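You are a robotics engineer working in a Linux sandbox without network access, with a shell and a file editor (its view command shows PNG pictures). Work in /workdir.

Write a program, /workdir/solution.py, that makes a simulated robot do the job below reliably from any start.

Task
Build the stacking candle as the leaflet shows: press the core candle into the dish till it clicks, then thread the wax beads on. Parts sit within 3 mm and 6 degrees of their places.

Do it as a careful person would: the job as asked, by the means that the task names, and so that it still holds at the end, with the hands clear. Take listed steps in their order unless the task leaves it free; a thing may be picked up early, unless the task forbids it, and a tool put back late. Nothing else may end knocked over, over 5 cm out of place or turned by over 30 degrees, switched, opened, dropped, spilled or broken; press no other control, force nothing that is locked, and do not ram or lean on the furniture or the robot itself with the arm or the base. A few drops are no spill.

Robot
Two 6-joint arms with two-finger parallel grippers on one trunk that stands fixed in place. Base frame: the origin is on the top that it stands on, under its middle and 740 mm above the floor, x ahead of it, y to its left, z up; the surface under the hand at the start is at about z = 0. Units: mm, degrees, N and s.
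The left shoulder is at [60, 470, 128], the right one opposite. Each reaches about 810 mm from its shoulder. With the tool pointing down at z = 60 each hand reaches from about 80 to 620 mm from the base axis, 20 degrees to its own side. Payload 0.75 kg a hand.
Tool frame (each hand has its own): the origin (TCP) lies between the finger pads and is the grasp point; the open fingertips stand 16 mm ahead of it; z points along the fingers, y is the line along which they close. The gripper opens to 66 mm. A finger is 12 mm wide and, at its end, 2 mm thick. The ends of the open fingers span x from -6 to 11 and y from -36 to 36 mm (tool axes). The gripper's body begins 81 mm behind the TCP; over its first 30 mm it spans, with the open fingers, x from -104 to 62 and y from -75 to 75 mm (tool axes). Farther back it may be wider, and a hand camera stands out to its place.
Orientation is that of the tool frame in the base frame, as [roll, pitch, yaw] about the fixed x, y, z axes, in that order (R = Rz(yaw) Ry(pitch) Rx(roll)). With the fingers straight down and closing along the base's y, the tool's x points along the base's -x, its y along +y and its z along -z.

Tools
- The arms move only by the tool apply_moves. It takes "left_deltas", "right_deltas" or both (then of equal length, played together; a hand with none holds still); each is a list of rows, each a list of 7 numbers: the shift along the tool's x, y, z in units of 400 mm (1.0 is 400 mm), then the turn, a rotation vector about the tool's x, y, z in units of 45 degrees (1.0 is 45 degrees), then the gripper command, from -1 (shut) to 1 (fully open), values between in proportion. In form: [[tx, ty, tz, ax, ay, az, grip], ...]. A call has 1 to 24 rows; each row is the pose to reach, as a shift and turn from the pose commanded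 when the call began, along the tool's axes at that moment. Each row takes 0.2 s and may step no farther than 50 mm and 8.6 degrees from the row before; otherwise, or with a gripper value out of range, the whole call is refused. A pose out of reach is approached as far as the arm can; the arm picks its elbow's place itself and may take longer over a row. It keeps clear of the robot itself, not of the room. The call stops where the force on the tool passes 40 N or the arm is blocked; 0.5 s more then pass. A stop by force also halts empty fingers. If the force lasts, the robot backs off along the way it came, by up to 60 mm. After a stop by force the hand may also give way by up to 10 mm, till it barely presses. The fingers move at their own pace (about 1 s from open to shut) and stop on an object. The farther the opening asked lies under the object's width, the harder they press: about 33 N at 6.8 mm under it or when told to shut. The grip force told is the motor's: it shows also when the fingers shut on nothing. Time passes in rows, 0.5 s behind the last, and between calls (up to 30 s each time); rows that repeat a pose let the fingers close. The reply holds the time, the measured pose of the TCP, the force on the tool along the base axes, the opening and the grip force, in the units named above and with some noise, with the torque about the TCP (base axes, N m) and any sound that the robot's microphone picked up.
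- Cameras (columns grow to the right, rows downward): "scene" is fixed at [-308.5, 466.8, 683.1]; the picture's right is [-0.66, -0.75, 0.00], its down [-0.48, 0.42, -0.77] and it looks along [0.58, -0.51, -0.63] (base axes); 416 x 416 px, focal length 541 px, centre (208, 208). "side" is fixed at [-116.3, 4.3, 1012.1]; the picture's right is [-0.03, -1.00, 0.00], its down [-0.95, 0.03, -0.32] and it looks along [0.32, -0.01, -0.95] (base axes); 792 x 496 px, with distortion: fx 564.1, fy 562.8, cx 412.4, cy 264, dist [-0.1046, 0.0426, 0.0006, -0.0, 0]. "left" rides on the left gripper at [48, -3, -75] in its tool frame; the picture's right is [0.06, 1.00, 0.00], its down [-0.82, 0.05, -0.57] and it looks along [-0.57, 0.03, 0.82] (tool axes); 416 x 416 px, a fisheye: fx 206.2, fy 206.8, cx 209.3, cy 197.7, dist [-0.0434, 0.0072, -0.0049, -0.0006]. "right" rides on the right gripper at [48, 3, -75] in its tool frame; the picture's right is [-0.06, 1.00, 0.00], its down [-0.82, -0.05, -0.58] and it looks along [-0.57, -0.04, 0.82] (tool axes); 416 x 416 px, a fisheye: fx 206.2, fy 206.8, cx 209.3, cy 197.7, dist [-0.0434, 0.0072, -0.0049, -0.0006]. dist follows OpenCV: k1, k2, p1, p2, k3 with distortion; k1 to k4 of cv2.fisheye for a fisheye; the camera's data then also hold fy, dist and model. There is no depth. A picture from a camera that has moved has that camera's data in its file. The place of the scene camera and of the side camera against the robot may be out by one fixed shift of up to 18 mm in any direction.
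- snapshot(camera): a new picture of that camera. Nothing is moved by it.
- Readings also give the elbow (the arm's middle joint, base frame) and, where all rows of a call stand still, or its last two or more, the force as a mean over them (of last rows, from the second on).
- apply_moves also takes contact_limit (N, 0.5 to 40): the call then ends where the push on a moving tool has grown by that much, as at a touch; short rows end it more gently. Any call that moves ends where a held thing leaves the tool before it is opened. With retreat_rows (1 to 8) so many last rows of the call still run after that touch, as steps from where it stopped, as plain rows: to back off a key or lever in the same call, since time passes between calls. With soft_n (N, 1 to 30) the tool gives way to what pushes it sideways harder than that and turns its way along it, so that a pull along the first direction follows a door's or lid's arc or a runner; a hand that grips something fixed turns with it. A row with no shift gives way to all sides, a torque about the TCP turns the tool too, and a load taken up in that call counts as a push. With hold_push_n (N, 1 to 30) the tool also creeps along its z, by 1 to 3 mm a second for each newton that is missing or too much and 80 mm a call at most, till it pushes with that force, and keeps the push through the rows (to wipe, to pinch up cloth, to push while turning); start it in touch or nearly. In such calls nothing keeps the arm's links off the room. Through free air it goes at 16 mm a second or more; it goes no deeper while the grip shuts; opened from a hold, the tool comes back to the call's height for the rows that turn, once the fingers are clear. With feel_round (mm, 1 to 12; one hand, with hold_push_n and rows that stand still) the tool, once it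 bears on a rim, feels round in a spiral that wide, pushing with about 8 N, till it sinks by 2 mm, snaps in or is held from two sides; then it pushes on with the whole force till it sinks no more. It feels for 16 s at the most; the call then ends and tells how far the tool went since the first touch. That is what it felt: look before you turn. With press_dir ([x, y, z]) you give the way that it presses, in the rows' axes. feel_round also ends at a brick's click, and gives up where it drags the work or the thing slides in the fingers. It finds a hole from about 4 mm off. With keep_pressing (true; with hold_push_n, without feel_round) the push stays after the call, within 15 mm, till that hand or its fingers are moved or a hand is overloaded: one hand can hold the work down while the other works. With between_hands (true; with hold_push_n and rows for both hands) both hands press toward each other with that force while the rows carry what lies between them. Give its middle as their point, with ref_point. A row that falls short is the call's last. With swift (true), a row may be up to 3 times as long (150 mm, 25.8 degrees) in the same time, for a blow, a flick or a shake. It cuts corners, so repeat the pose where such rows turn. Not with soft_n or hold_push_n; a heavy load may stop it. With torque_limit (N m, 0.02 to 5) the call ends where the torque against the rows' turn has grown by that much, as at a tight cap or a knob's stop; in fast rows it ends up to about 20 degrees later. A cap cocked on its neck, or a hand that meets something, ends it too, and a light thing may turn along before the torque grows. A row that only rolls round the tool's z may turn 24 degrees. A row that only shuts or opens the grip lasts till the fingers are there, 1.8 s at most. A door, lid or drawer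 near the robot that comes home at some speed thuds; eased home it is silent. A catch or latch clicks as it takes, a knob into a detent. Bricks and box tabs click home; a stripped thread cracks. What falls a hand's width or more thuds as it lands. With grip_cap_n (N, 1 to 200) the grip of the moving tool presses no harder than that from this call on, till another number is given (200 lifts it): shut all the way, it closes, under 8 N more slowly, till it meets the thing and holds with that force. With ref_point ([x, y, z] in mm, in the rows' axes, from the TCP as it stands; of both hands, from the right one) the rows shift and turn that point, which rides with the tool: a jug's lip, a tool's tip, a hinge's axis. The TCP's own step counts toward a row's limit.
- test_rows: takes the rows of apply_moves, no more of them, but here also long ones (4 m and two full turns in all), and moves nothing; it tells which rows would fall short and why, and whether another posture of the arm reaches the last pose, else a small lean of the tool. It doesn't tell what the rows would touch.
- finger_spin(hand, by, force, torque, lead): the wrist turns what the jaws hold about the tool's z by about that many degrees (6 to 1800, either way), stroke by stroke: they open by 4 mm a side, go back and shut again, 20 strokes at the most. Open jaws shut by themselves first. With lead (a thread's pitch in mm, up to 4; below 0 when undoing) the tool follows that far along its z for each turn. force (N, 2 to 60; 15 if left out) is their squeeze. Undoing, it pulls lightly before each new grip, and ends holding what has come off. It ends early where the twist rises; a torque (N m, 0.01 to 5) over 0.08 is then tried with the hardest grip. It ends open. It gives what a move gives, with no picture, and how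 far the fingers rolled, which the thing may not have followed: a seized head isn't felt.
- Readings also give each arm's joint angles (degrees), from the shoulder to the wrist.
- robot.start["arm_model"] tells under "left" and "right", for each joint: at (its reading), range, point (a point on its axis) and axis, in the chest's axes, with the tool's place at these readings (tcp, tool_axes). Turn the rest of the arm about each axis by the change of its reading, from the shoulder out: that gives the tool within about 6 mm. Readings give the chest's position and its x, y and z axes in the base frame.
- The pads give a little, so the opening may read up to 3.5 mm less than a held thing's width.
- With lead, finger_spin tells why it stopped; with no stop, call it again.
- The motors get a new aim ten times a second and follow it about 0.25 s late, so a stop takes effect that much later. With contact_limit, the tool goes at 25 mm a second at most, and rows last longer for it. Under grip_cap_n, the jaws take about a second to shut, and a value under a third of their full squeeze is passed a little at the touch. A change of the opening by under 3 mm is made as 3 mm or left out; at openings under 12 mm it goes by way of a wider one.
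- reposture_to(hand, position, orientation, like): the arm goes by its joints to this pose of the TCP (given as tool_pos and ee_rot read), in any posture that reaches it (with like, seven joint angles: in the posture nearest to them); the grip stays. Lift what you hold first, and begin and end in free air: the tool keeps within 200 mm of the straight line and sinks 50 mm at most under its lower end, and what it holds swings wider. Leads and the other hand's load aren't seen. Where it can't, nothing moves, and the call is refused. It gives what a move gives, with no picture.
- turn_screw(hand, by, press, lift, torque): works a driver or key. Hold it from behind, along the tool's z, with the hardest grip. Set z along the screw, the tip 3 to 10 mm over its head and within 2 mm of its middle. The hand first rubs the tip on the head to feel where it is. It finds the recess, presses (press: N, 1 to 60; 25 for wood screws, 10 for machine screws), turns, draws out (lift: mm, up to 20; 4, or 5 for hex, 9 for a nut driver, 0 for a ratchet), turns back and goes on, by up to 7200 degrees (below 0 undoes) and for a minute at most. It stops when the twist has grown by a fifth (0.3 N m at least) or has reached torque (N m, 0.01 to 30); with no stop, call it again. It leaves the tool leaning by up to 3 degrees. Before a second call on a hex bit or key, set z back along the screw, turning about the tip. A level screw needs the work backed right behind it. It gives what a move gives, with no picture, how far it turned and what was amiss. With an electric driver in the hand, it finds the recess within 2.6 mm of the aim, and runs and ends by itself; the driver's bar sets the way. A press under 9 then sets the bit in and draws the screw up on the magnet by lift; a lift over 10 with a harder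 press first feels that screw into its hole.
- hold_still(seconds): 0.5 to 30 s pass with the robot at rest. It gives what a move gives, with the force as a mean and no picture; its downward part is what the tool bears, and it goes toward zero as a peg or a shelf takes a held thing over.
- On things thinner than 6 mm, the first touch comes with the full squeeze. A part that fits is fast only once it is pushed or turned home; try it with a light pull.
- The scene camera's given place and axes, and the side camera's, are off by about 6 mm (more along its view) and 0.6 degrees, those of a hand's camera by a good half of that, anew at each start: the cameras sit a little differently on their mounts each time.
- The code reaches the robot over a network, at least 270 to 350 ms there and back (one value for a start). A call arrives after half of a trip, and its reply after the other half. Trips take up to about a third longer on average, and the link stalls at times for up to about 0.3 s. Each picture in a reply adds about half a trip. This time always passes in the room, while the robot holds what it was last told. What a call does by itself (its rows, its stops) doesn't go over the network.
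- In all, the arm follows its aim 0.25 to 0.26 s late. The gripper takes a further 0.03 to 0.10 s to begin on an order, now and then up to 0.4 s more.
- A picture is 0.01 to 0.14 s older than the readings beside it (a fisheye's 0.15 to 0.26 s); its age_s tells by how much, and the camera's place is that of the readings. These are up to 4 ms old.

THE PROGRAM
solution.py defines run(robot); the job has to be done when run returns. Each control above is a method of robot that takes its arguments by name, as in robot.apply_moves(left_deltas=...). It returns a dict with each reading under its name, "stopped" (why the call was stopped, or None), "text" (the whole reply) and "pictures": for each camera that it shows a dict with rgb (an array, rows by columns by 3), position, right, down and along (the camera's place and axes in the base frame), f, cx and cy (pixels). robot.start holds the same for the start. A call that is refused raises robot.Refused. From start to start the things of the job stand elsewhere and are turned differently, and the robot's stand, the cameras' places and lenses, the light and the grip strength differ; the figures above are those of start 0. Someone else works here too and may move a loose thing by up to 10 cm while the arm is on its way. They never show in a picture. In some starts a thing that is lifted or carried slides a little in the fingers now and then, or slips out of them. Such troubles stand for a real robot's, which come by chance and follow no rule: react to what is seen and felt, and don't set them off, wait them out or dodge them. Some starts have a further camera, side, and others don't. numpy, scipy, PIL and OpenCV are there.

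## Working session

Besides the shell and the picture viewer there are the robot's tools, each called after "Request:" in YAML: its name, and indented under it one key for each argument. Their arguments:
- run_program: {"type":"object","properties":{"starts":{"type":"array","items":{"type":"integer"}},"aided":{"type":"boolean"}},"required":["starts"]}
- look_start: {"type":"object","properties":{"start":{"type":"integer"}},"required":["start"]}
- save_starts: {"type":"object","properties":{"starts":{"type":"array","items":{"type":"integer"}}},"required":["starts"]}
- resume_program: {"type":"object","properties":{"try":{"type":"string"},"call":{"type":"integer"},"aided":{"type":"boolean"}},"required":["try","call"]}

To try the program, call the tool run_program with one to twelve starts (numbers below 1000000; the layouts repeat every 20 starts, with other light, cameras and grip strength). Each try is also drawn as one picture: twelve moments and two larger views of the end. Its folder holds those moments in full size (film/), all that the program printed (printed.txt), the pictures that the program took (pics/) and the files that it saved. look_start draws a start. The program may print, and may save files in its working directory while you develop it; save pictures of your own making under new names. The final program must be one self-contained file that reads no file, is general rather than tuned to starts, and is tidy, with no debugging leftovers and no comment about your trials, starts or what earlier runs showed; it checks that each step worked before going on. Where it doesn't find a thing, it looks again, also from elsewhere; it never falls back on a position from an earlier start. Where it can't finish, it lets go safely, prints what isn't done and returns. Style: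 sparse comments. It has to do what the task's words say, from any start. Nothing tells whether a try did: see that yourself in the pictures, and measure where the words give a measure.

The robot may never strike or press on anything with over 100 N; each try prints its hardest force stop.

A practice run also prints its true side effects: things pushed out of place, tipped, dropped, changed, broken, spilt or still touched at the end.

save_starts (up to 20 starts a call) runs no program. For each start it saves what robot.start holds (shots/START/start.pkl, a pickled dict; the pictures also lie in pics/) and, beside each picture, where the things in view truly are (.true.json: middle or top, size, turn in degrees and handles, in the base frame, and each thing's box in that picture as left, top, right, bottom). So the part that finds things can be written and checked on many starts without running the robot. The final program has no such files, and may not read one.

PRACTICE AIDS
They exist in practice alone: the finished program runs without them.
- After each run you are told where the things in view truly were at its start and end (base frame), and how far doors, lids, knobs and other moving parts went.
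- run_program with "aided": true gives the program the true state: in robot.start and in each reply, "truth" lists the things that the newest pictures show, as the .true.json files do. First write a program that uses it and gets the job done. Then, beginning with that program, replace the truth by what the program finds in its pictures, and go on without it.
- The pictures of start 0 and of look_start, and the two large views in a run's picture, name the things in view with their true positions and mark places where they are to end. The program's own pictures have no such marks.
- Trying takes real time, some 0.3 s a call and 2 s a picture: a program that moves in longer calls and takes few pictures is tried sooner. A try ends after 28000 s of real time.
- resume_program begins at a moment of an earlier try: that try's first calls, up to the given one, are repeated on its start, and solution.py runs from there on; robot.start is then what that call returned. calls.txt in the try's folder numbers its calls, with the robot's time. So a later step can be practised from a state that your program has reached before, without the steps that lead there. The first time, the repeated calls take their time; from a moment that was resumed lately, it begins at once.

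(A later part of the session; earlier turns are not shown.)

View /tmp/m.png

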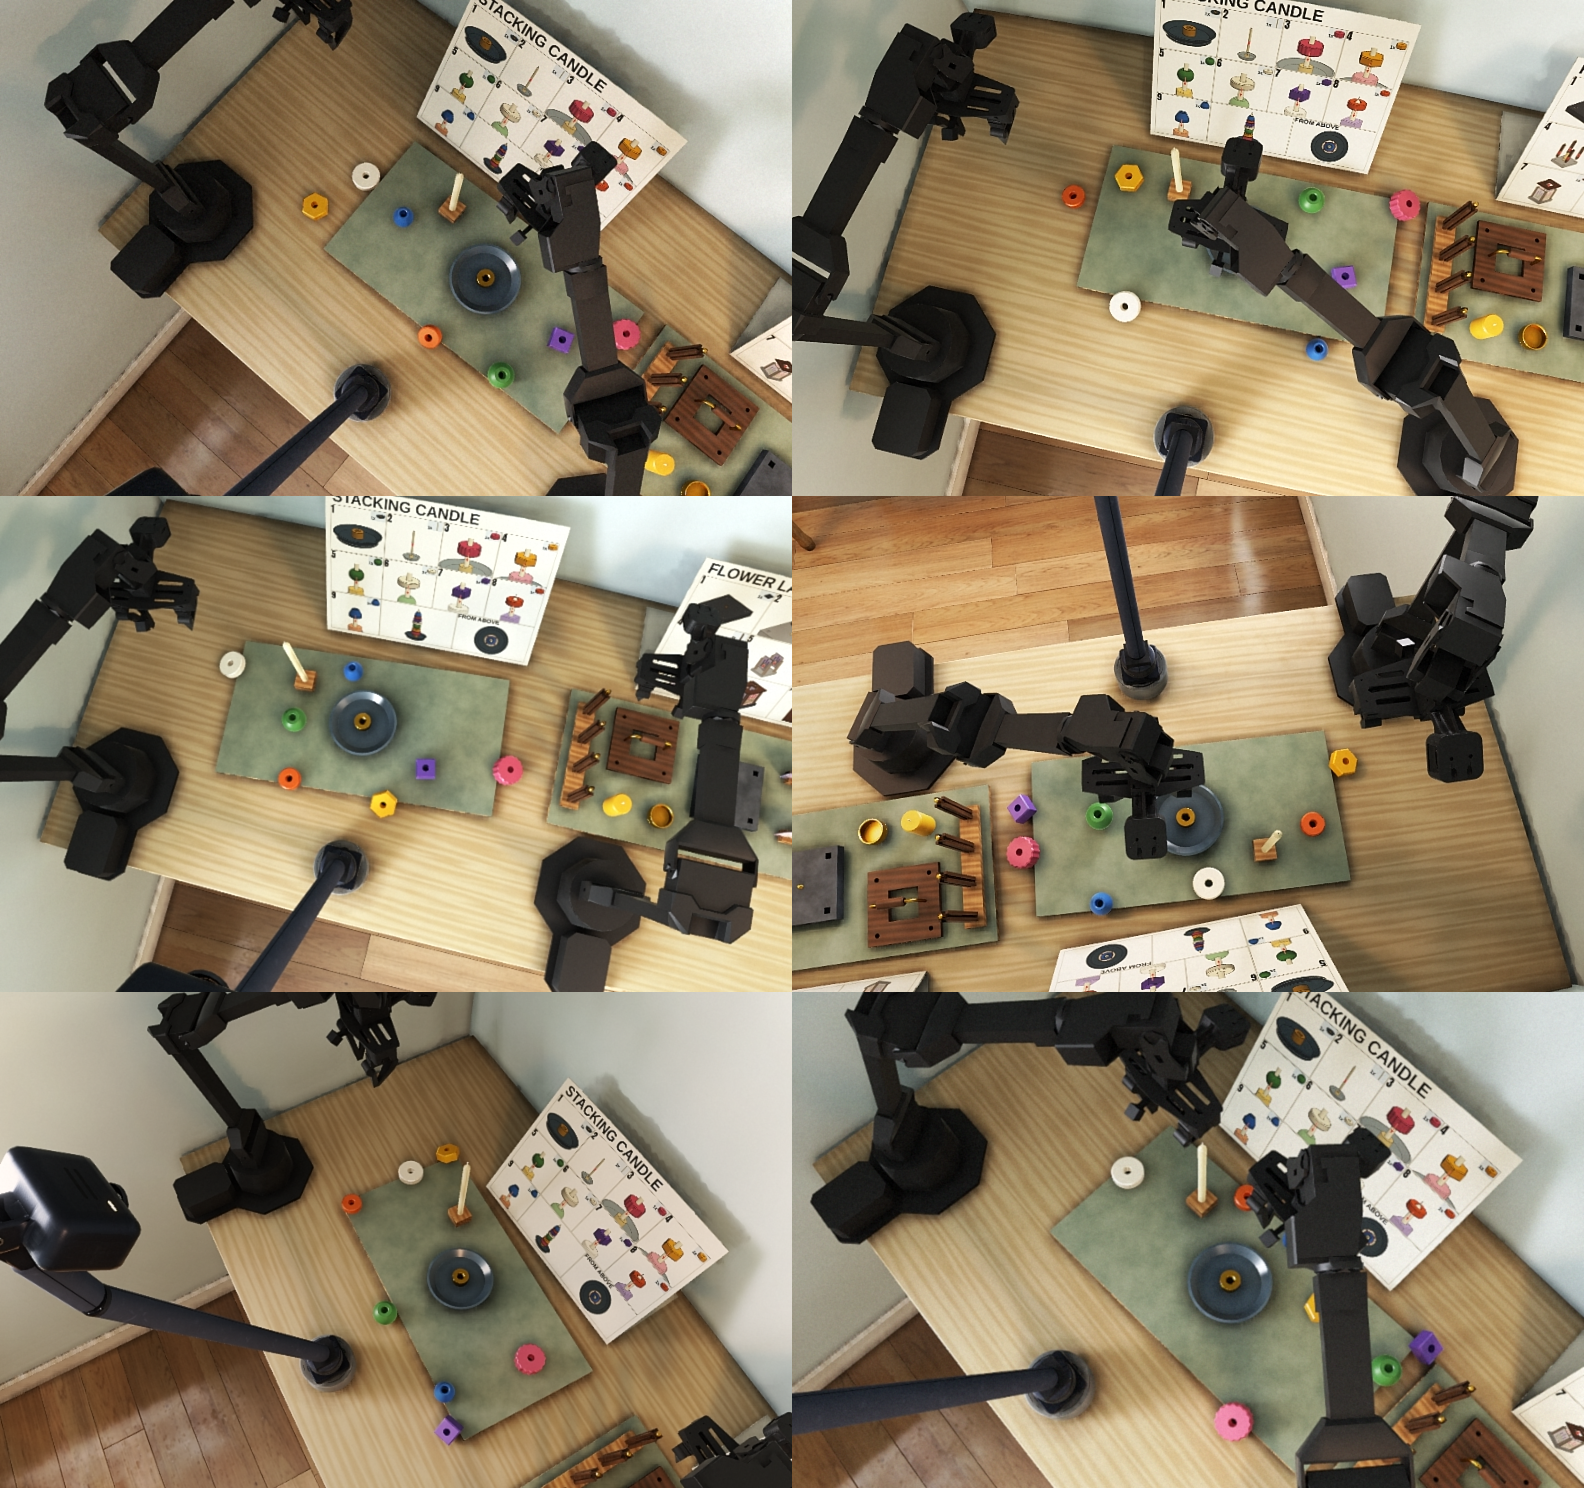

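Request:
look_start:
  start: 7

```text
clock: 0.0
left_tool_pos: [269.9, 319.7, 348.9]
left_ee_rot: [179.8, -0.4, 180.0]
left_ft_force: [-0.1, 0.2, 0.2]
left_torque: [-0.01, -0.05, -0.02]
left_gripper_width: 66.0
left_grip_force: 0.0
left_joint angles: [35.5, -14.4, 0.0, 81.9, 0.1, 113.0, 35.5]
left_elbow: [45.8, 480.0, 433.1]
right_tool_pos: [395.8, -470.6, 205.0]
right_ee_rot: [179.9, -0.5, 179.7]
right_ft_force: [1.0, -0.8, -0.1]
right_torque: [0.0, 0.02, -0.02]
right_gripper_width: 66.0
right_grip_force: 0.0
right_joint angles: [-0.1, -3.9, 0.0, 99.0, 0.1, 85.5, 0.1]
right_elbow: [99.0, -470.1, 430.9]
chest position: [-0.0, 0.2, 128.1]
chest axes: [[1.0, 0.0, 0.0], [0.0, 1.0, 0.0], [0.0, 0.0, 1.0]]
pictures: runs/002_start7/pics/000_scene.png, runs/002_start7/pics/000_right.png, runs/002_start7/pics/000_left.png, runs/002_start7/pics/000_side.png
```

Request:
save_starts:
  starts: [20,21,22,23,24,25,26,27,28,29,30,31,32,33,34,35,36,37,38,39]

```text
shots/20: start.pkl, pics/000_scene.true.json, pics/000_right.true.json, pics/000_left.true.json, pics/000_side.true.json
shots/21: start.pkl, pics/000_scene.true.json, pics/000_right.true.json, pics/000_left.true.json, pics/000_side.true.json
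shots/22: start.pkl, pics/000_scene.true.json, pics/000_right.true.json, pics/000_left.true.json, pics/000_side.true.json
shots/23: start.pkl, pics/000_scene.true.json, pics/000_right.true.json, pics/000_left.true.json, pics/000_side.true.json
shots/24: start.pkl, pics/000_scene.true.json, pics/000_right.true.json, pics/000_left.true.json, pics/000_side.true.json
shots/25: start.pkl, pics/000_scene.true.json, pics/000_right.true.json, pics/000_left.true.json, pics/000_side.true.json
shots/26: start.pkl, pics/000_scene.true.json, pics/000_right.true.json, pics/000_left.true.json, pics/000_side.true.json
shots/27: start.pkl, pics/000_scene.true.json, pics/000_right.true.json, pics/000_left.true.json, pics/000_side.true.json
shots/28: start.pkl, pics/000_scene.true.json, pics/000_right.true.json, pics/000_left.true.json, pics/000_side.true.json
shots/29: start.pkl, pics/000_scene.true.json, pics/000_right.true.json, pics/000_left.true.json, pics/000_side.true.json
shots/30: start.pkl, pics/000_scene.true.json, pics/000_right.true.json, pics/000_left.true.json, pics/000_side.true.json
shots/31: start.pkl, pics/000_scene.true.json, pics/000_right.true.json, pics/000_left.true.json, pics/000_side.true.json
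shots/32: start.pkl, pics/000_scene.true.json, pics/000_right.true.json, pics/000_left.true.json, pics/000_side.true.json
shots/33: start.pkl, pics/000_scene.true.json, pics/000_right.true.json, pics/000_left.true.json, pics/000_side.true.json
shots/34: start.pkl, pics/000_scene.true.json, pics/000_right.true.json, pics/000_left.true.json, pics/000_side.true.json
shots/35: start.pkl, pics/000_scene.true.json, pics/000_right.true.json, pics/000_left.true.json, pics/000_side.true.json
shots/36: start.pkl, pics/000_scene.true.json, pics/000_right.true.json, pics/000_left.true.json, pics/000_side.true.json
shots/37: start.pkl, pics/000_scene.true.json, pics/000_right.true.json, pics/000_left.true.json, pics/000_side.true.json
shots/38: start.pkl, pics/000_scene.true.json, pics/000_right.true.json, pics/000_left.true.json, pics/000_side.true.json
shots/39: start.pkl, pics/000_scene.true.json, pics/000_right.true.json, pics/000_left.true.json, pics/000_side.true.json
```

```bash
cd /workdir; python3 -c "
import pickle, numpy as np, cv2, json
for s in range(20,26):
    d=pickle.load(open(f'shots/{s}/start.pkl','rb'))
    print(s, list(d['pictures'].keys()), d['left_tool_pos'], d['right_tool_pos'], d['pictures']['scene']['position'], d['pictures']['scene']['f'], d['pictures'].get('side',{}).get('position'), d['pictures']['left']['f'],d['pictures']['left']['cx'],d['pictures']['left']['cy'],d['pictures']['left']['dist'])
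    T=json.load(open(f'shots/{s}/pics/000_side.true.json'))['things']
    print([(t['name'][:4],t['centre']) for t in T if 'bead' in t['name']])
# rectify the leaflet from the best views
d=pickle.load(open('shots/2/start.pkl','rb'))
a=cv2.resize(d['pictures']['side']['rgb'][0:185,345:640],None,fx=4,fy=4,interpolation=cv2.INTER_CUBIC)
cv2.imwrite('/tmp/m.png',a[:,:,::-1])
"
```

```text
20 ['scene', 'right', 'left', 'side'] [312.6, 366.9, 267.6] [289.1, -28.4, 263.7] [-293.5 -461.8  658.2] 396.7 [-124.7  330.3 1301.6] 206.2 209.3 197.7 [-0.0434  0.0072 -0.0049 -0.0006]
[('pink', [371.0, -245.0, 20.0]), ('yell', [252.0, -121.0, 21.0]), ('gree', [170.0, 33.0, 29.0]), ('whit', [162.0, 257.0, 14.0]), ('purp', [207.0, -237.0, 13.0]), ('oran', [280.0, 248.0, 19.0]), ('blue', [409.0, -60.0, 25.0])]
21 ['scene', 'right', 'left', 'side'] [378.6, 401.3, 307.3] [289.6, -19.8, 239.9] [-145.7  474.5  879.2] 481.2 [-117.8  -28.9 1387.4] 206.2 209.3 197.7 [-0.0434  0.0072 -0.0049 -0.0006]
[('pink', [382.0, -304.0, 23.0]), ('yell', [209.0, 299.0, 10.0]), ('gree', [180.0, -171.0, 29.0]), ('whit', [318.0, 263.0, 8.0]), ('purp', [299.0, -218.0, 24.0]), ('oran', [154.0, -29.0, 17.0]), ('blue', [299.0, 153.0, 25.0])]
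22 ['scene', 'right', 'left', 'side'] [331.1, 255.0, 243.8] [289.0, -20.2, 240.4] [-153.8  373.4  879.3] 553.8 [ 504.9 -165.7 1384.5] 206.2 209.3 197.7 [-0.0434  0.0072 -0.0049 -0.0006]
[('pink', [482.0, -313.0, 21.0]), ('yell', [432.0, 196.0, 21.0]), ('gree', [453.0, -141.0, 29.0]), ('whit', [197.0, 149.0, 14.0]), ('purp', [323.0, -221.0, 24.0]), ('oran', [380.0, 292.0, 8.0]), ('blue', [190.0, -198.0, 14.0])]
23 ['scene', 'right', 'left', 'side'] [324.9, 303.2, 289.7] [395.7, -469.8, 204.7] [ -676.9 -1048.4  1180.7] 571.5 [-105.  -242.2 1016.7] 206.2 209.3 197.7 [-0.0434  0.0072 -0.0049 -0.0006]
[('pink', [254.0, -265.0, 18.0]), ('yell', [135.0, -47.0, 18.0]), ('gree', [254.0, 164.0, 29.0]), ('whit', [340.0, 325.0, 15.0]), ('purp', [219.0, -110.0, 24.0]), ('oran', [140.0, 142.0, 19.0]), ('blue', [382.0, 78.0, 25.0])]
24 ['scene', 'right', 'left', 'side'] [349.4, 230.8, 243.1] [348.9, -63.3, 240.5] [ -80.  -375.5  841.6] 424.9 [-116.8   76.6 1306.1] 206.2 209.3 197.7 [-0.0434  0.0072 -0.0049 -0.0006]
[('pink', [275.0, -155.0, 23.0]), ('yell', [136.0, -199.0, 10.0]), ('gree', [395.0, -126.0, 29.0]), ('whit', [300.0, 258.0, 19.0]), ('purp', [285.0, -228.0, 24.0]), ('oran', [149.0, 55.0, 19.0]), ('blue', [177.0, -57.0, 25.0])]
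25 ['scene', 'right', 'left', 'side'] [345.7, 320.6, 297.1] [395.7, -469.6, 204.8] [-189.5  461.1  726.5] 451.8 [ -81.4 -126.  1361.2] 206.2 209.3 197.7 [-0.0434  0.0072 -0.0049 -0.0006]
[('pink', [352.0, -230.0, 23.0]), ('yell', [344.0, 244.0, 16.0]), ('gree', [107.0, -197.0, 18.0]), ('whit', [259.0, 309.0, 8.0]), ('purp', [343.0, -320.0, 24.0]), ('oran', [299.0, 110.0, 19.0]), ('blue', [425.0, -322.0, 14.0])]
```

View /tmp/m.png

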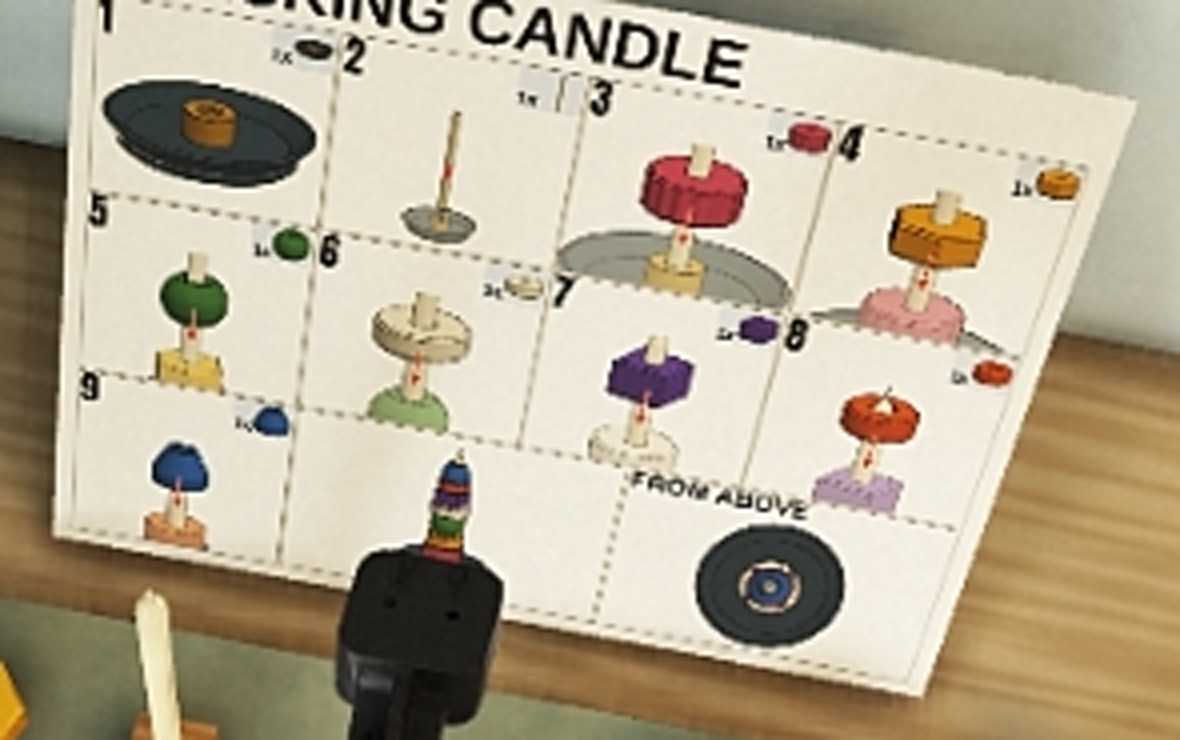

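View /workdir/runs/002_start7/pics/000_side.png

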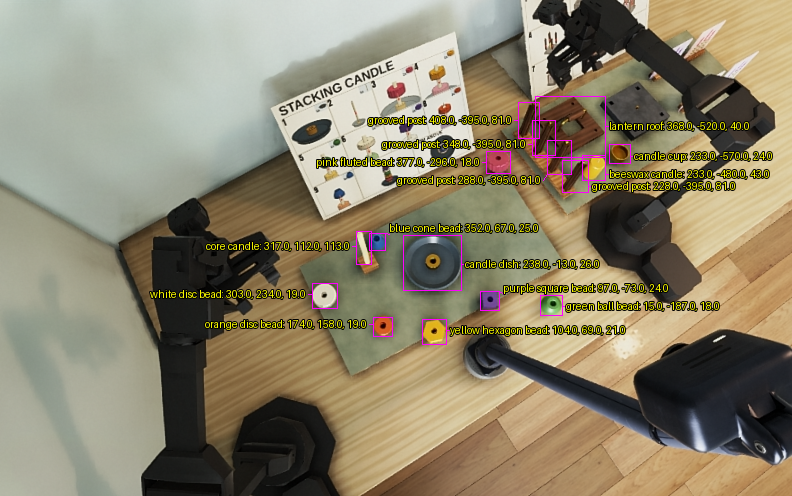

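```bash
mkdir -p /workdir/dev; cd /workdir; cat > solution.py <<'EOF'
import numpy as np, pickle, time, os, sys
from scipy.spatial.transform import Rotation as Rot

LOG=[]
def pose(r,h):
    return np.array(r[h+'_tool_pos'],float), Rot.from_euler('xyz',r[h+'_ee_rot'],degrees=True).as_matrix()
def ori(az,tilt,roll=0):
    return (Rot.from_euler('z',az,degrees=True)*Rot.from_euler('y',-tilt,degrees=True)).as_matrix()@np.diag([-1.,1,-1])@Rot.from_euler('z',roll,degrees=True).as_matrix()
def run(robot):
    print(os.getcwd(), sys.version, [a for a in dir(robot) if not a.startswith('_')])
    st={'r':robot.start}
    LOG.append(('start',None,robot.start))
    def call(name,**k):
        t=time.time()
        r=getattr(robot,name)(**k)
        LOG.append((name,k,r))
        print(name,'dt',round(time.time()-t,2),'clock',r.get('clock'),list(r.get('pictures',{})),r.get('stopped'))
        return r
    def go(h,p,R,g=1,hold=0):
        p0,R0=pose(st['r'],h)
        d=R0.T@(np.array(p)-p0); w=Rot.from_matrix(R0.T@R).as_rotvec(degrees=True)
        n=int(max(np.linalg.norm(d)/40,np.linalg.norm(w)/8,1))+1
        rows=[[*(d*i/n/400),*(w*i/n/45),g] for i in range(1,n+1)]
        rows+=rows[-1:]*hold
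        r=call('apply_moves',**{h+'_deltas':[[float(v) for v in x] for x in rows]})
        st['r']=r
        p1,R1=pose(r,h)
        print('  ',h,'err',np.round(p1-p,1),np.round(Rot.from_matrix(R1@R.T).as_rotvec(degrees=True),2),r[h+'_ft_force'],r[h+'_joint angles'])
        return r
    r=go('left',[330,300,300],ori(-30,0))
    print(r['text']); print([k for k in r])
    r=call('hold_still',seconds=1); print(r['text'])
    r=call('snapshot',camera='left'); print(r['text']); print([k for k in r])
    go('right',[395,-470,300],ori(0,0))
    go('right',[300,-150,300],ori(60,0))
    go('left',[280,150,300],ori(-60,0))
    go('left',[260,100,300],ori(-70,50),hold=2)
    go('right',[280,-80,290],ori(0,0),hold=2)
    go('right',[280,-80,290],ori(70,50),hold=2)
    go('left',[260,160,300],ori(-60,0))
    go('left',[260,300,300],ori(-30,0))
    go('right',[330,-100,260],ori(0,0))
    go('right',[430,-100,150],ori(0,20),hold=2)
    go('right',[470,-110,110],ori(0,10),hold=2)
    go('right',[400,-100,200],ori(30,0))
    go('right',[300,-60,200],ori(60,0))
    go('right',[290,20,130],ori(60,0),hold=2)
    go('right',[290,20,80],ori(60,0),hold=2)
    go('right',[290,20,80],ori(60,0),g=-1,hold=6)
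    go('right',[250,-110,80],ori(60,0),g=0,hold=6)
    go('right',[250,-110,200],ori(60,0),g=1,hold=2)
    r=call('test_rows',right_deltas=[[0,0,0.2,0,0,0,1],[0,0,-2,0,0,0,1]]); print(r['text']); print(list(r))
    pickle.dump(LOG,open('log.pkl','wb'))
EOF
```

```text
(no output)
```

Request:
run_program:
  starts: [0]
  aided: true

```text
start 0: the program ran to its end; ended at 44 s after 22 calls; force stops 0; side effects: none; picture: runs/004_start0/film.png
truly, at the start (base frame, mm): candle dish middle [296.0, 50.0, 26.0], turned -97.0 degrees; pink fluted bead middle [371.0, -245.0, 20.0], turned -133.0 degrees; yellow hexagon bead middle [252.0, -121.0, 21.0], turned -3.0 degrees; green ball bead middle [170.0, 33.0, 29.0], turned 17.0 degrees; white disc bead middle [162.0, 257.0, 14.0], turned -56.0 degrees; purple square bead middle [207.0, -237.0, 13.0], turned -10.0 degrees; orange disc bead middle [280.0, 248.0, 19.0], turned -170.0 degrees; blue cone bead middle [409.0, -60.0, 25.0], turned -139.0 degrees; core candle middle [381.0, 171.0, 113.0], turned -97.0 degrees; grooved post middle [408.0, -395.0, 81.0], turned -90.0 degrees; grooved post middle [348.0, -395.0, 81.0], turned -90.0 degrees; grooved post middle [288.0, -395.0, 81.0], turned -90.0 degrees; lantern roof middle [368.0, -520.0, 40.0], turned -90.0 degrees; grooved post middle [228.0, -395.0, 81.0], turned -90.0 degrees; beeswax candle middle [233.0, -480.0, 43.0], turned -90.0 degrees; candle cup middle [233.0, -570.0, 24.0], turned -90.0 degrees
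truly, at the end (base frame, mm): candle dish middle [296.0, 50.0, 26.0], turned -97.0 degrees; pink fluted bead middle [371.0, -245.0, 20.0], turned -133.0 degrees; yellow hexagon bead middle [252.0, -121.0, 21.0], turned -3.0 degrees; green ball bead middle [170.0, 33.0, 29.0], turned 17.0 degrees; white disc bead middle [162.0, 257.0, 14.0], turned -56.0 degrees; purple square bead middle [207.0, -237.0, 13.0], turned -10.0 degrees; orange disc bead middle [280.0, 248.0, 19.0], turned -170.0 degrees; blue cone bead middle [409.0, -60.0, 25.0], turned -139.0 degrees; core candle middle [381.0, 171.0, 113.0], turned -97.0 degrees; stacking candle work board middle [296.0, 50.0, 17.0], turned -97.0 degrees; grooved post middle [228.0, -395.0, 81.0], turned -90.0 degrees; grooved post middle [288.0, -395.0, 81.0], turned -90.0 degrees; grooved post middle [348.0, -395.0, 81.0], turned -90.0 degrees; grooved post middle [408.0, -395.0, 81.0], turned -90.0 degrees; stacking candle leaflet middle [582.0, -20.0, 133.0], turned -90.0 degrees; beeswax candle middle [233.0, -480.0, 43.0], turned -90.0 degrees
es dt 1.12 clock 12.3 [] None
   left err [ 1.9 -4.8 -8.3] [ 0.87  0.52 -0.53] [4.0, -5.2, 4.3] [56.9, -15.4, 0.0, 107.3, 15.8, 41.0, -21.0]
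apply_moves dt 1.34 clock 15.1 [] None
   right err [ 1.2  1.6 -3.6] [-0.2 -0.   0.3] [-5.2, -9.6, -7.2] [60.6, 22.2, 0.0, 47.7, -0.1, 110.3, 60.2]
apply_moves dt 1.6 clock 18.6 [] None
   right err [-0.3  2.6 -7.3] [-0.97  0.84  0.33] [3.8, 6.4, 2.9] [55.9, -10.5, 0.0, 104.3, 17.5, 39.7, -22.9]
apply_moves dt 1.1 clock 20.8 [] None
   left err [-0.7  3.3  5.2] [-1.27 -0.61 -0.5 ] [-3.8, 5.3, -6.5] [56.9, 2.3, 0.0, 72.4, 0.2, 104.0, -3.6]
apply_moves dt 0.78 clock 22.5 [] None
   left err [ 4.7 -4.7 -1.4] [ 0.47  0.42 -0.  ] [4.3, -4.0, 3.3] [40.6, -15.3, 0.0, 92.7, -0.1, 103.2, 10.5]
apply_moves dt 1.38 clock 25.5 [] None
   right err [-1.8 -1.9  7.9] [ 1.1  -1.1   0.11] [-5.7, -8.3, -6.1] [54.0, 20.5, 0.0, 54.2, -0.2, 103.9, 53.8]
apply_moves dt 1.0 clock 27.6 [] None
   right err [-1.4  2.4  5.1] [ 0.09  0.4  -0.07] [0.8, 0.2, 2.3] [51.0, 24.9, 0.0, 71.1, -15.9, 71.9, 54.4]
apply_moves dt 0.77 clock 29.2 [] None
   right err [-0.7 -5.4 -3.7] [-0.2   0.1  -0.23] [-8.4, -7.6, -2.0] [43.5, 34.5, 0.0, 62.9, -7.2, 75.6, 45.0]
apply_moves dt 0.76 clock 30.9 [] None
   right err [  4.7   1.  -22.3] [-1.72  1.21 -0.68] [-1.4, -0.5, -3.2] [47.2, 33.6, 0.0, 50.2, -0.3, 98.4, 17.9]
apply_moves dt 0.86 clock 32.5 [] None
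   right err [ 0.8 -1.8  8.9] [ 0.28 -0.51 -0.  ] [6.1, 10.0, 4.3] [59.6, 23.3, 0.0, 61.2, -0.3, 95.0, -0.5]
apply_moves dt 0.83 clock 34.4 [] None
   right err [-0.7  1.3 12.2] [ 1.29 -0.96  0.8 ] [-6.6, -13.2, -3.2] [65.1, 39.7, 0.0, 46.3, -0.4, 92.5, 4.3]
apply_moves dt 0.75 clock 36.0 [] None
   right err [-1.6  2.   7.8] [ 0.3  -0.29 -0.1 ] [1.9, 1.4, 3.5] [65.1, 41.2, 0.0, 53.9, -0.1, 84.6, 5.2]
apply_moves dt 1.22 clock 38.5 [] None
   right err [-1.4  1.1 -2. ] [-0.26  0.15 -0.2 ] [1.6, 1.0, 1.8] [65.1, 41.9, 0.0, 54.5, 0.0, 83.9, 5.2]
apply_moves dt 1.27 clock 41.3 [] None
   right err [  3.1  -3.7 -17.7] [-1.25  0.84 -0.2 ] [3.6, 7.3, -0.1] [61.5, 16.7, 0.0, 100.3, 0.2, 64.6, 1.5]
apply_moves dt 1.07 clock 43.4 [] None
   right err [-3.5 -2.2 -2.3] [-0.17  0.1   0.3 ] [-0.5, -0.2, -4.0] [62.4, 8.8, 0.0, 84.6, 0.0, 86.8, 2.1]
test_rows dt 0.26 clock None [] None
right hand would fall short: row 2 (row 2: joint 5 at its end (1 is at the shoulder); short by 636.0 mm and 0.0 degrees; no clear posture reaches the last pose from here)
['stopped', 'text', 'right hand would fall short', 'truth', 'pictures']
```

```bash
cd /workdir; ls -R runs/004_start0 | head -60; head -c 5000 runs/004_start0/printed.txt; cat runs/004_start0/calls.txt | head -8 | cut -c1-300
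```

```text
runs/004_start0:
calls.txt
film
film.png
log.pkl
pics
printed.txt
solution.py

runs/004_start0/film:
00_0s.png
01_5s.png
02_5s.png
03_12s.png
04_19s.png
05_26s.png
06_26s.png
07_31s.png
08_36s.png
09_41s.png
10_41s.png
11_44s.png

runs/004_start0/pics:
000_left.json
000_left.png
000_right.json
000_right.png
000_scene.json
000_scene.png
000_side.json
000_side.png
003_left.json
003_left.png
/workdir/runs/004_start0 3.13.15 (main, Aug  5 2026, 12:25:43) [GCC 15.3.0] ['Refused', 'start']
apply_moves dt 0.76 clock 1.5 [] None
   left err [ 4.3 -0.2 -6.4] [0.91 0.98 0.5 ] [-1.0, 1.0, -5.3] [31.9, -4.9, 0.0, 83.1, -0.2, 103.2, 2.3]
clock: 1.5
left_tool_pos: [334.3, 299.8, 293.6]
left_ee_rot: [179.7, -1.3, 150.5]
left_ft_force: [-1.0, 1.0, -5.3]
left_torque: [-0.18, -0.15, -0.01]
left_gripper_width: 66.1
left_grip_force: 0.0
left_joint angles: [31.9, -4.9, 0.0, 83.1, -0.2, 103.2, 2.3]
left_elbow: [89.0, 452.1, 432.0]
right_tool_pos: [395.7, -470.3, 204.5]
right_ee_rot: [-179.9, -0.6, -179.8]
right_ft_force: [-1.0, 0.1, -0.7]
right_torque: [0.01, -0.13, 0.01]
right_gripper_width: 66.1
right_grip_force: 0.0
right_joint angles: [0.0, -3.9, 0.0, 99.1, -0.2, 85.4, -0.2]
right_elbow: [99.2, -470.1, 431.0]
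left joints allow a turn about the tool's z of: [170.0, -170.0]
chest position: [0.0, 0.1, 127.9]
chest axes: [[1.0, 0.0, 0.0], [0.0, 1.0, 0.0], [0.0, 0.0, 1.0]]
['stopped', 'text', 'clock', 'left_tool_pos', 'left_ee_rot', 'left_ft_force', 'left_torque', 'left_gripper_width', 'left_grip_force', 'left_joint angles', 'left_elbow', 'right_tool_pos', 'right_ee_rot', 'right_ft_force', 'right_torque', 'right_gripper_width', 'right_grip_force', 'right_joint angles', 'right_elbow', "left joints allow a turn about the tool's z of", 'chest position', 'chest axes', 'truth', 'pictures']
hold_still dt 0.81 clock 3.4 [] None
clock: 3.4
left_tool_pos: [334.0, 299.8, 294.8]
left_ee_rot: [179.7, -1.2, 150.4]
left_ft_force: [-0.5, 0.3, -4.0]
left_mean force: [-0.31, 0.82, -4.55]
left_torque: [-0.11, -0.17, 0.0]
left_gripper_width: 66.1
left_grip_force: 0.0
left_joint angles: [32.0, -4.9, 0.0, 82.9, -0.3, 103.3, 2.3]
left_elbow: [88.1, 452.0, 432.1]
right_tool_pos: [395.7, -470.3, 204.4]
right_ee_rot: [-179.9, -0.6, -179.8]
right_ft_force: [-1.1, -0.2, -0.4]
right_mean force: [-0.02, 0.03, -0.45]
right_torque: [-0.02, -0.09, 0.01]
right_gripper_width: 66.1
right_grip_force: 0.0
right_joint angles: [0.0, -3.9, 0.0, 99.1, -0.1, 85.5, -0.2]
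right_elbow: [99.2, -470.1, 431.0]
chest position: [0.0, 0.1, 127.9]
chest axes: [[1.0, 0.0, 0.0], [0.0, 1.0, 0.0], [0.0, 0.0, 1.0]]
snapshot dt 0.59 clock None ['left'] None
taken
['stopped', 'text', 'taken', 'truth', 'pictures']
apply_moves dt 0.73 clock 5.3 [] None
   right err [-2.9 -0.3 -1.4] [-0.2 -0.   0.1] [-5.4, 0.7, -4.6] [0.0, -3.8, 0.0, 80.8, -0.2, 102.9, -0.2]
apply_moves dt 1.25 clock 8.0 [] None
   right err [ 2.6 -2.1  2.8] [-0.44 -0.55 -0.5 ] [-4.4, -6.2, -5.3] [53.0, 10.7, 0.0, 61.8, -0.7, 107.7, -6.7]
apply_moves dt 0.74 clock 9.6 [] None
   left err [-7.1  2.6  7. ] [-0.43 -1.06  0.21] [-5.4, 5.8, -6.1] [56.5, 6.3, 0.0, 66.9, -0.7, 105.9, -3.5]
apply_moves dt 1.12 clock 12.3 [] None
   left err [ 1.9 -4.8 -8.3] [ 0.87  0.52 -0.53] [4.0, -5.2, 4.3] [56.9, -15.4, 0.0, 107.3, 15.8, 41.0, -21.0]
apply_moves dt 1.34 clock 15.1 [] None
   right err [ 1.2  1.6 -3.6] [-0.2 -0.   0.3] [-5.2, -9.6, -7.2] [60.6, 22.2, 0.0, 47.7, -0.1, 110.3, 60.2]
apply_moves dt 1.6 clock 18.6 [] None
   right err [-0.3  2.6 -7.3] [-0.97  0.84  0.33] [3.8, 6.4, 2.9] [55.9, -10.5, 0.0, 104.3, 17.5, 39.7, -22.9]
apply_moves dt 1.1 clock 20.8 [] None
   left err [-0.7  3.3  5.2] [-1.27 -0.61 -0.5 ] [-3.8, 5.3, -6.5] [56.9, 2.3, 0.0, 72.4, 0.2, 104.0, -3.6]
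apply_moves dt 0.78 clock 22.5 [] None
   left err [ 4.7 -4.7 -1.4] [ 0.47  0.42 -0.  ] [4.3, -4.0, 3.3] [40.6, -15.3, 0.0, 92.7, -0.1, 103.2, 10.5]
apply_moves dt 1.38 clock 25.5 [] None
   right err [-1.8 -1.9  7.9] [ 1.1  -1.1   0.11] [-5.7, -8.3, -6.1] [54.0, 20.5, 0.0, 54.2, -0.2, 103.9, 53.8]
apply_moves dt 1.0 clock 27.6 [] None
   right err [-1.4  2.4  5.1] [ 0.09  0.4  -0.07] [0.8, 0.2, 2.3] [51.0, 24.9, 0.0, 71.1, -15.9, 71.9, 54.4]
apply_moves dt 0.77 clock 29.2 [] None
   right err [-0.7 -5.4 -3.7] [-0.2   0.1  -0.23] [-8.4, -7.6, -2.0] [43.5, 34.5, 0.0, 62.9, -7.2, 75.6, 45.0]
apply_moves dt 0.76 clock 30.9 [] None
   right err [  4.7   1.  -22.3] [-1.72  1.21 -0.68] [-1.4, -0.5, -3.2] [47.2, 33.6, 0.0, 50.2, -0.3, 98.4, 17.9]
apply_moves dt 0.86 clock 32.5 [] None
   right err [ 0.8 -1.8  8.9] [ 0.28 -0.51 -0.  ] [6.1, 10.0, 4.3] [59.6, 23.3, 0.0, 61.2, -0.3, 95.0, -0.5]
apply_moves dt 0.83 clock 34.4 [] None
   right err [-0.7  1.3 12.2] [ 1.29 -0.96  0.8 ] [-6.6, -13.2, -3.2] [65.1, 39.7, 0.0, 46.3, -0.4, 92.5, 4.3]
apply_moves dt 0.75 clock 36.0 [] None
   right err [-1.6  2.   7.8] [ 0.3  -0.29 -0.1 ] [1.9, 1.4, 3.5] [65.1, 41.2, 0.0, 53.9, -0.1, 84.6, 5.2]
apply_moves dt 1.22 clock 38.5 [] None
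   right err [-1.4  1.1 -2. ] [-0.26  0.15 -0.2 ] [1.6, 1.0, 1.8] [65.1, 41.9, 0.0, 54.5, 0.0, 83.9, 5.2]
apply_moves dt 1.27 clock 41.3 [] None
   right err [  3.1  -3.7 -17.7] [-1.25  0.84 -0.2 ] [3.6, 7.3, -0.1] [61.5, 16.7, 0.0, 100.3, 0.2, 64.6, 1.5]
apply_moves dt 1.07 clock 43.4 [] None
   right err [-3.5 -2.2 -2.3] [-0.17  0.1   0.3 ] [-0.5, -0.2, -4.0] [62.4, 8.8, 0.0, 84.6, 0.0, 86.8, 2.1]
test_rows dt 0.26 clock None [] None
rig1 1.5 s apply_moves
2 3.4 s hold_still
3 3.7 s snapshot
4 5.3 s apply_moves
5 8.0 s apply_moves
6 9.6 s apply_moves
7 12.3 s apply_moves
8 15.1 s apply_moves
```

View /workdir/runs/004_start0/film.png

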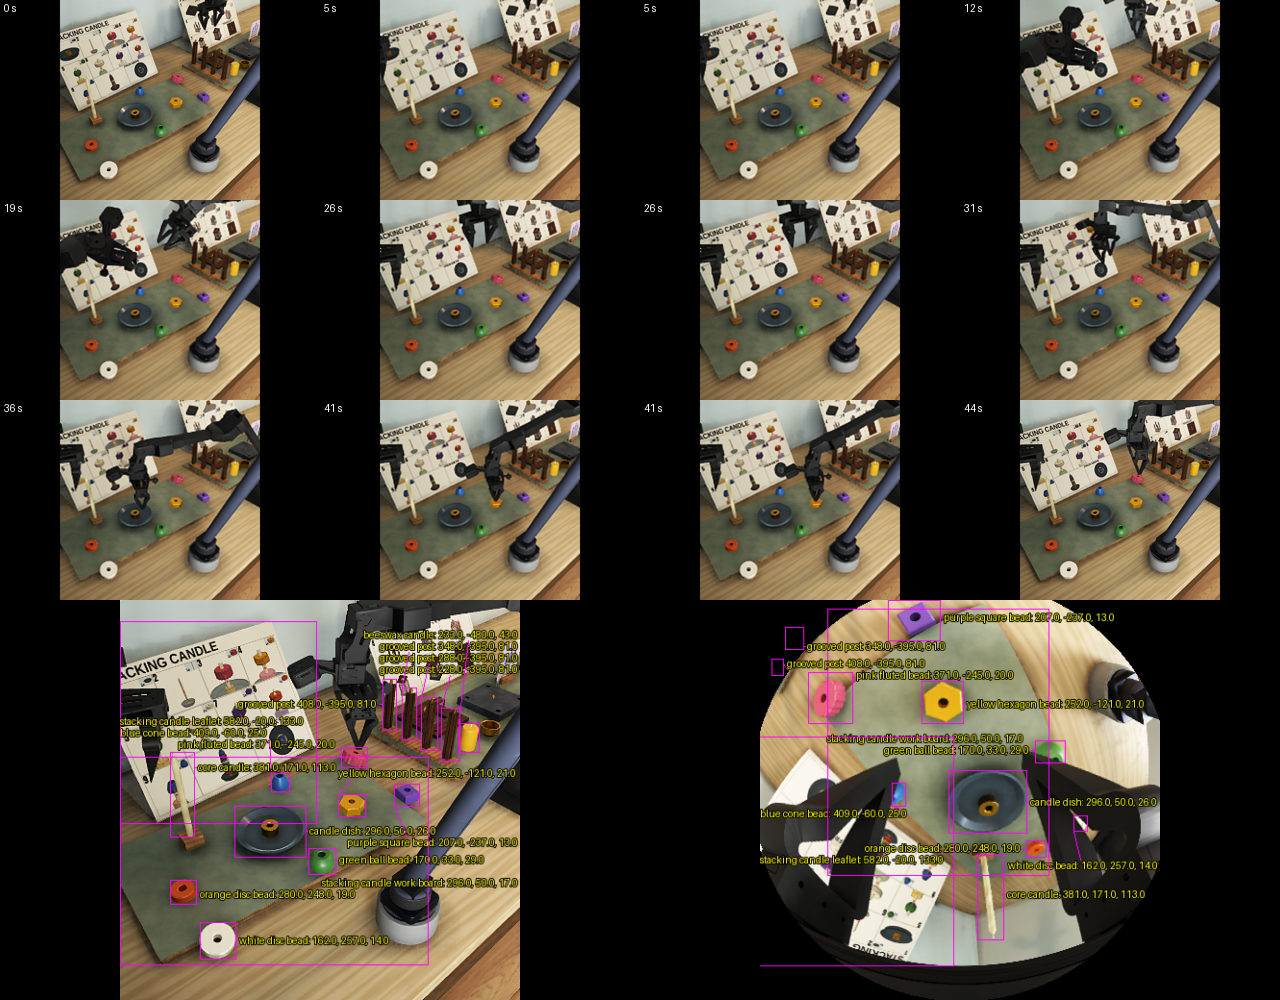

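```bash
cd /workdir; df -h . | tail -1; cat > dev/exp_base.py <<'EOF'
import numpy as np, pickle, time, os, sys
from scipy.spatial.transform import Rotation as Rot

LOG=[]
def pose(r,h):
    return np.array(r[h+'_tool_pos'],float), Rot.from_euler('xyz',r[h+'_ee_rot'],degrees=True).as_matrix()
def ori(az,tilt,roll=0):
    return (Rot.from_euler('z',az,degrees=True)*Rot.from_euler('y',-tilt,degrees=True)).as_matrix()@np.diag([-1.,1,-1])@Rot.from_euler('z',roll,degrees=True).as_matrix()
class X:
    def __init__(s,robot):
        s.robot=robot; s.r=robot.start; LOG.append(('start',None,robot.start))
        s.cmd={h:(pose(s.r,h)[0],ori(0,0)) for h in ('left','right')}
        s.g={'left':1,'right':1}
    def call(s,name,**k):
        r=getattr(s.robot,name)(**k)
        LOG.append((name,k,r))
        if 'clock' in r: s.r=r
        if r.get('stopped'): print('STOP',r['text'])
        return r
    def snap(s,*cams):
        for c in cams: r=s.call('snapshot',camera=c)
        return r
    def go(s,h,p,R,g=None,hold=1,step=40,**kw):
        p0,R0=s.cmd[h]
        if g is not None: s.g[h]=g
        d=R0.T@(np.array(p)-p0); w=Rot.from_matrix(R0.T@R).as_rotvec(degrees=True)
        n=int(max(np.linalg.norm(d)/step,np.linalg.norm(w)/8))+1
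        rows=[[*(d*i/n/400),*(w*i/n/45),s.g[h]] for i in range(1,n+1)]
        rows+=rows[-1:]*hold
        r=s.call('apply_moves',**{h+'_deltas':[[float(v) for v in x] for x in rows]},**kw)
        s.cmd[h]=(np.array(p,float),R)
        p1,R1=pose(r,h)
        print(len(LOG)-1,h,np.round(p,1),'err',np.round(p1-p,1),np.round(Rot.from_matrix(R1@R.T).as_rotvec(degrees=True),2),r[h+'_ft_force'],r[h+'_joint angles'],r[h+'_gripper_width'],r[h+'_grip_force'])
        return r
def run(robot):
    try: main(X(robot))
    finally: pickle.dump(LOG,open('log.pkl','wb'))
EOF
cat dev/exp_base.py > solution.py; cat >> solution.py <<'EOF'
def main(x):
    def go(h,*a,**k):
        x.go(h,*a,**k); x.snap(h)
    go('left',[330,300,300],ori(-30,0))
    go('right',[395,-470,300],ori(0,0))
    go('right',[300,-150,300],ori(60,0))
    go('left',[280,150,300],ori(-60,0))
    go('left',[260,100,300],ori(-70,50),hold=2)
    go('right',[280,-80,290],ori(0,0),hold=2); x.snap('left')
    go('right',[270,-40,260],ori(0,0),hold=2); x.snap('left')
    go('right',[270,-40,260],ori(0,0),g=-1,hold=4); x.snap('left')
    go('right',[270,-40,260],ori(90,0),g=1,hold=2); x.snap('left')
    go('right',[280,-80,290],ori(70,50),hold=2); x.snap('left','scene','side')
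    go('left',[260,160,300],ori(-60,0))
    go('left',[260,300,300],ori(-30,0))
    go('right',[330,-100,260],ori(0,0))
    go('right',[430,-100,150],ori(0,20),hold=2)
    go('right',[470,-110,110],ori(0,10),hold=2)
    go('right',[470,-40,160],ori(0,15),hold=2)
    go('right',[400,-100,200],ori(30,0))
    go('right',[300,-60,200],ori(60,0))
    go('right',[290,20,130],ori(60,0),hold=2)
    go('right',[290,30,80],ori(60,0),hold=2)
    go('right',[290,30,80],ori(60,0),g=-1,hold=6)
    go('right',[250,-110,80],ori(60,0),g=0,hold=6)
    go('right',[250,-120,50],ori(60,0),g=1,hold=2)
    go('right',[250,-110,200],ori(60,0),g=1,hold=2)
    go('right',[250,-110,150],ori(60,50),g=1,hold=2)
    go('right',[250,-120,100],ori(60,50),g=1,hold=2)
    go('right',[250,-110,250],ori(60,0),g=1,hold=2)
    go('left',[330,220,270],ori(-45,0))
    go('left',[375,178,250],ori(-45,0))
    go('left',[330,222,220],ori(-45,50))
    go('left',[340,212,120],ori(-45,50))
    go('left',[280,250,200],ori(-45,0))
    go('left',[280,250,70],ori(-45,0))
    go('left',[162,257,70],ori(-60,0))
    go('left',[170,33,80],ori(-75,0))
    go('left',[170,100,250],ori(-75,0))
EOF
```

```text
/dev/vda        252G  1.6G   80G   2% /
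```

Request:
run_program:
  starts: [0]
  aided: true

```text
start 0: the program ran to its end; ended at 98 s after 79 calls; force stops 0; side effects: none; picture: runs/005_start0/film.png
truly, at the start (base frame, mm): candle dish middle [296.0, 50.0, 26.0], turned -97.0 degrees; pink fluted bead middle [371.0, -245.0, 20.0], turned -133.0 degrees; yellow hexagon bead middle [252.0, -121.0, 21.0], turned -3.0 degrees; green ball bead middle [170.0, 33.0, 29.0], turned 17.0 degrees; white disc bead middle [162.0, 257.0, 14.0], turned -56.0 degrees; purple square bead middle [207.0, -237.0, 13.0], turned -10.0 degrees; orange disc bead middle [280.0, 248.0, 19.0], turned -170.0 degrees; blue cone bead middle [409.0, -60.0, 25.0], turned -139.0 degrees; core candle middle [381.0, 171.0, 113.0], turned -97.0 degrees; grooved post middle [408.0, -395.0, 81.0], turned -90.0 degrees; grooved post middle [348.0, -395.0, 81.0], turned -90.0 degrees; grooved post middle [288.0, -395.0, 81.0], turned -90.0 degrees; lantern roof middle [368.0, -520.0, 40.0], turned -90.0 degrees; grooved post middle [228.0, -395.0, 81.0], turned -90.0 degrees; beeswax candle middle [233.0, -480.0, 43.0], turned -90.0 degrees; candle cup middle [233.0, -570.0, 24.0], turned -90.0 degrees
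truly, at the end (base frame, mm): candle dish middle [296.0, 50.0, 26.0], turned -97.0 degrees; pink fluted bead middle [371.0, -245.0, 20.0], turned -133.0 degrees; yellow hexagon bead middle [252.0, -121.0, 21.0], turned -3.0 degrees; green ball bead middle [170.0, 33.0, 29.0], turned 17.0 degrees; white disc bead middle [162.0, 257.0, 14.0], turned -56.0 degrees; purple square bead middle [207.0, -237.0, 13.0], turned -10.0 degrees; orange disc bead middle [280.0, 248.0, 19.0], turned -170.0 degrees; blue cone bead middle [409.0, -60.0, 25.0], turned -139.0 degrees; core candle middle [380.0, 172.0, 113.0], turned -96.0 degrees; stacking candle work board middle [296.0, 50.0, 17.0], turned -97.0 degrees; grooved post middle [228.0, -395.0, 81.0], turned -90.0 degrees; grooved post middle [288.0, -395.0, 81.0], turned -90.0 degrees; grooved post middle [348.0, -395.0, 81.0], turned -90.0 degrees; grooved post middle [408.0, -395.0, 81.0], turned -90.0 degrees; stacking candle leaflet middle [582.0, -20.0, 133.0], turned -90.0 degrees; beeswax candle middle [233.0, -480.0, 43.0], turned -90.0 degrees
10.3, 2.9] [59.4, 26.3, 0.0, 61.8, -0.4, 94.6, -0.3] 66.1 0.1
44 right [290  20 130] err [ 0.5 -5.8 -5.4] [-1.43  0.13  0.31] [-5.4, -11.8, -2.1] [64.7, 40.8, 0.0, 47.6, -0.5, 92.9, 4.4] 66.1 0.1
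46 right [290  30  80] err [ 1.  -2.5 -0.5] [-0.68 -0.18  0.3 ] [1.7, 2.2, 2.3] [65.3, 44.1, 0.0, 50.3, -0.5, 86.3, 5.0] 66.1 0.0
48 right [290  30  80] err [-0.4 -2.7 -5.9] [-1.03  0.01  0.3 ] [-0.2, -0.4, 1.0] [65.4, 44.3, 0.0, 50.9, -0.4, 85.8, 5.0] 0.0 25.8
50 right [ 250 -110   80] err [  0.1  -4.7 -10.1] [-2.07  0.61  0.41] [3.1, 6.0, -1.1] [62.0, 16.1, 0.0, 99.6, -0.4, 66.5, 1.8] 32.9 0.2
52 right [ 250 -120   50] err [-0.1 -2.7  0.4] [-1.15  0.2   0.3 ] [1.8, 3.1, 1.7] [61.5, 16.0, 0.0, 104.0, -0.5, 61.2, 1.4] 66.1 0.0
54 right [ 250 -110  200] err [  1.3   0.8 -13.1] [-2.5   0.86  0.41] [0.2, -0.2, -4.2] [62.3, 11.6, 0.0, 82.8, -0.4, 88.2, 1.8] 66.1 0.0
56 right [ 250 -110  150] err [ 0.8 -1.  -9.1] [-2.04  0.25 -0.01] [3.0, 5.7, 0.2] [63.5, -10.5, 0.0, 132.6, -17.6, 10.3, 19.0] 66.1 0.1
58 right [ 250 -120  100] err [ 2.7  1.  17.7] [-0.27 -0.07 -0.23] [-0.6, 1.7, 0.9] [62.2, -8.7, 0.0, 137.3, -48.1, 2.6, 49.5] 66.1 0.1
60 right [ 250 -110  250] err [   1.2   -9.6 -133.6] [ 42.57 -25.07   0.84] [-0.1, -1.6, 0.1] [62.3, -8.7, 0.0, 137.3, -41.4, 2.8, 41.9] 66.1 0.1
62 left [330 220 270] err [-5.3  1.8  1. ] [0.78 0.35 0.2 ] [-5.5, 5.3, -4.8] [43.3, 1.8, 0.0, 79.6, -0.3, 99.4, -1.5] 66.1 0.0
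64 left [375 178 250] err [-6.3  1.4 -0.9] [ 0.71  0.28 -0.  ] [-7.6, 6.0, -4.4] [43.4, 13.8, 0.0, 67.8, -0.3, 99.1, -1.6] 66.1 0.1
66 left [330 222 220] err [ 1.9 -0.9 -2.9] [1.18 0.8  0.  ] [4.8, -4.0, 2.3] [40.9, -24.7, 0.0, 129.4, 6.5, 26.9, -8.8] 66.1 0.1
68 left [340 212 120] err [-0.4 -1.3  3.9] [ 0.04 -0.32 -0.39] [1.7, 1.0, 2.5] [41.2, -13.2, 0.0, 140.5, 49.8, 4.0, -52.7] 66.1 0.1
70 left [280 250 200] err [ 57.5 -36.1 -81.1] [-34.65 -34.23   0.16] [-2.1, 0.7, -1.0] [41.1, -13.1, 0.0, 140.7, 38.4, 4.9, -40.6] 66.1 0.1
72 left [280 250  70] err [ 98.8 -82.5   0. ] [-31.53 -32.25  -0.1 ] [-4.3, 4.0, 2.9] [43.0, 4.8, 0.0, 129.9, 79.9, 1.0, -81.6] 66.1 0.0
74 left [162 257  70] err [217.2 -89.8   0.4] [-35.65 -27.99  14.11] [-4.2, 3.8, 1.8] [43.0, 4.9, 0.0, 129.8, 79.9, 1.0, -81.6] 66.1 0.1
76 left [170  33  80] err [209.4 134.   -9.5] [-39.44 -23.29  28.36] [-3.5, 3.6, 1.4] [43.0, 4.9, 0.0, 129.7, 79.9, 1.0, -81.6] 66.1 0.0
78 left [170 100 250] err [ 124.5  169.3 -150.6] [-42.13 -24.77  26.03] [2.8, -5.3, 1.4] [35.8, -24.2, 0.0, 154.5, 77.2, 7.6, -85.4] 66.1 0.0
```

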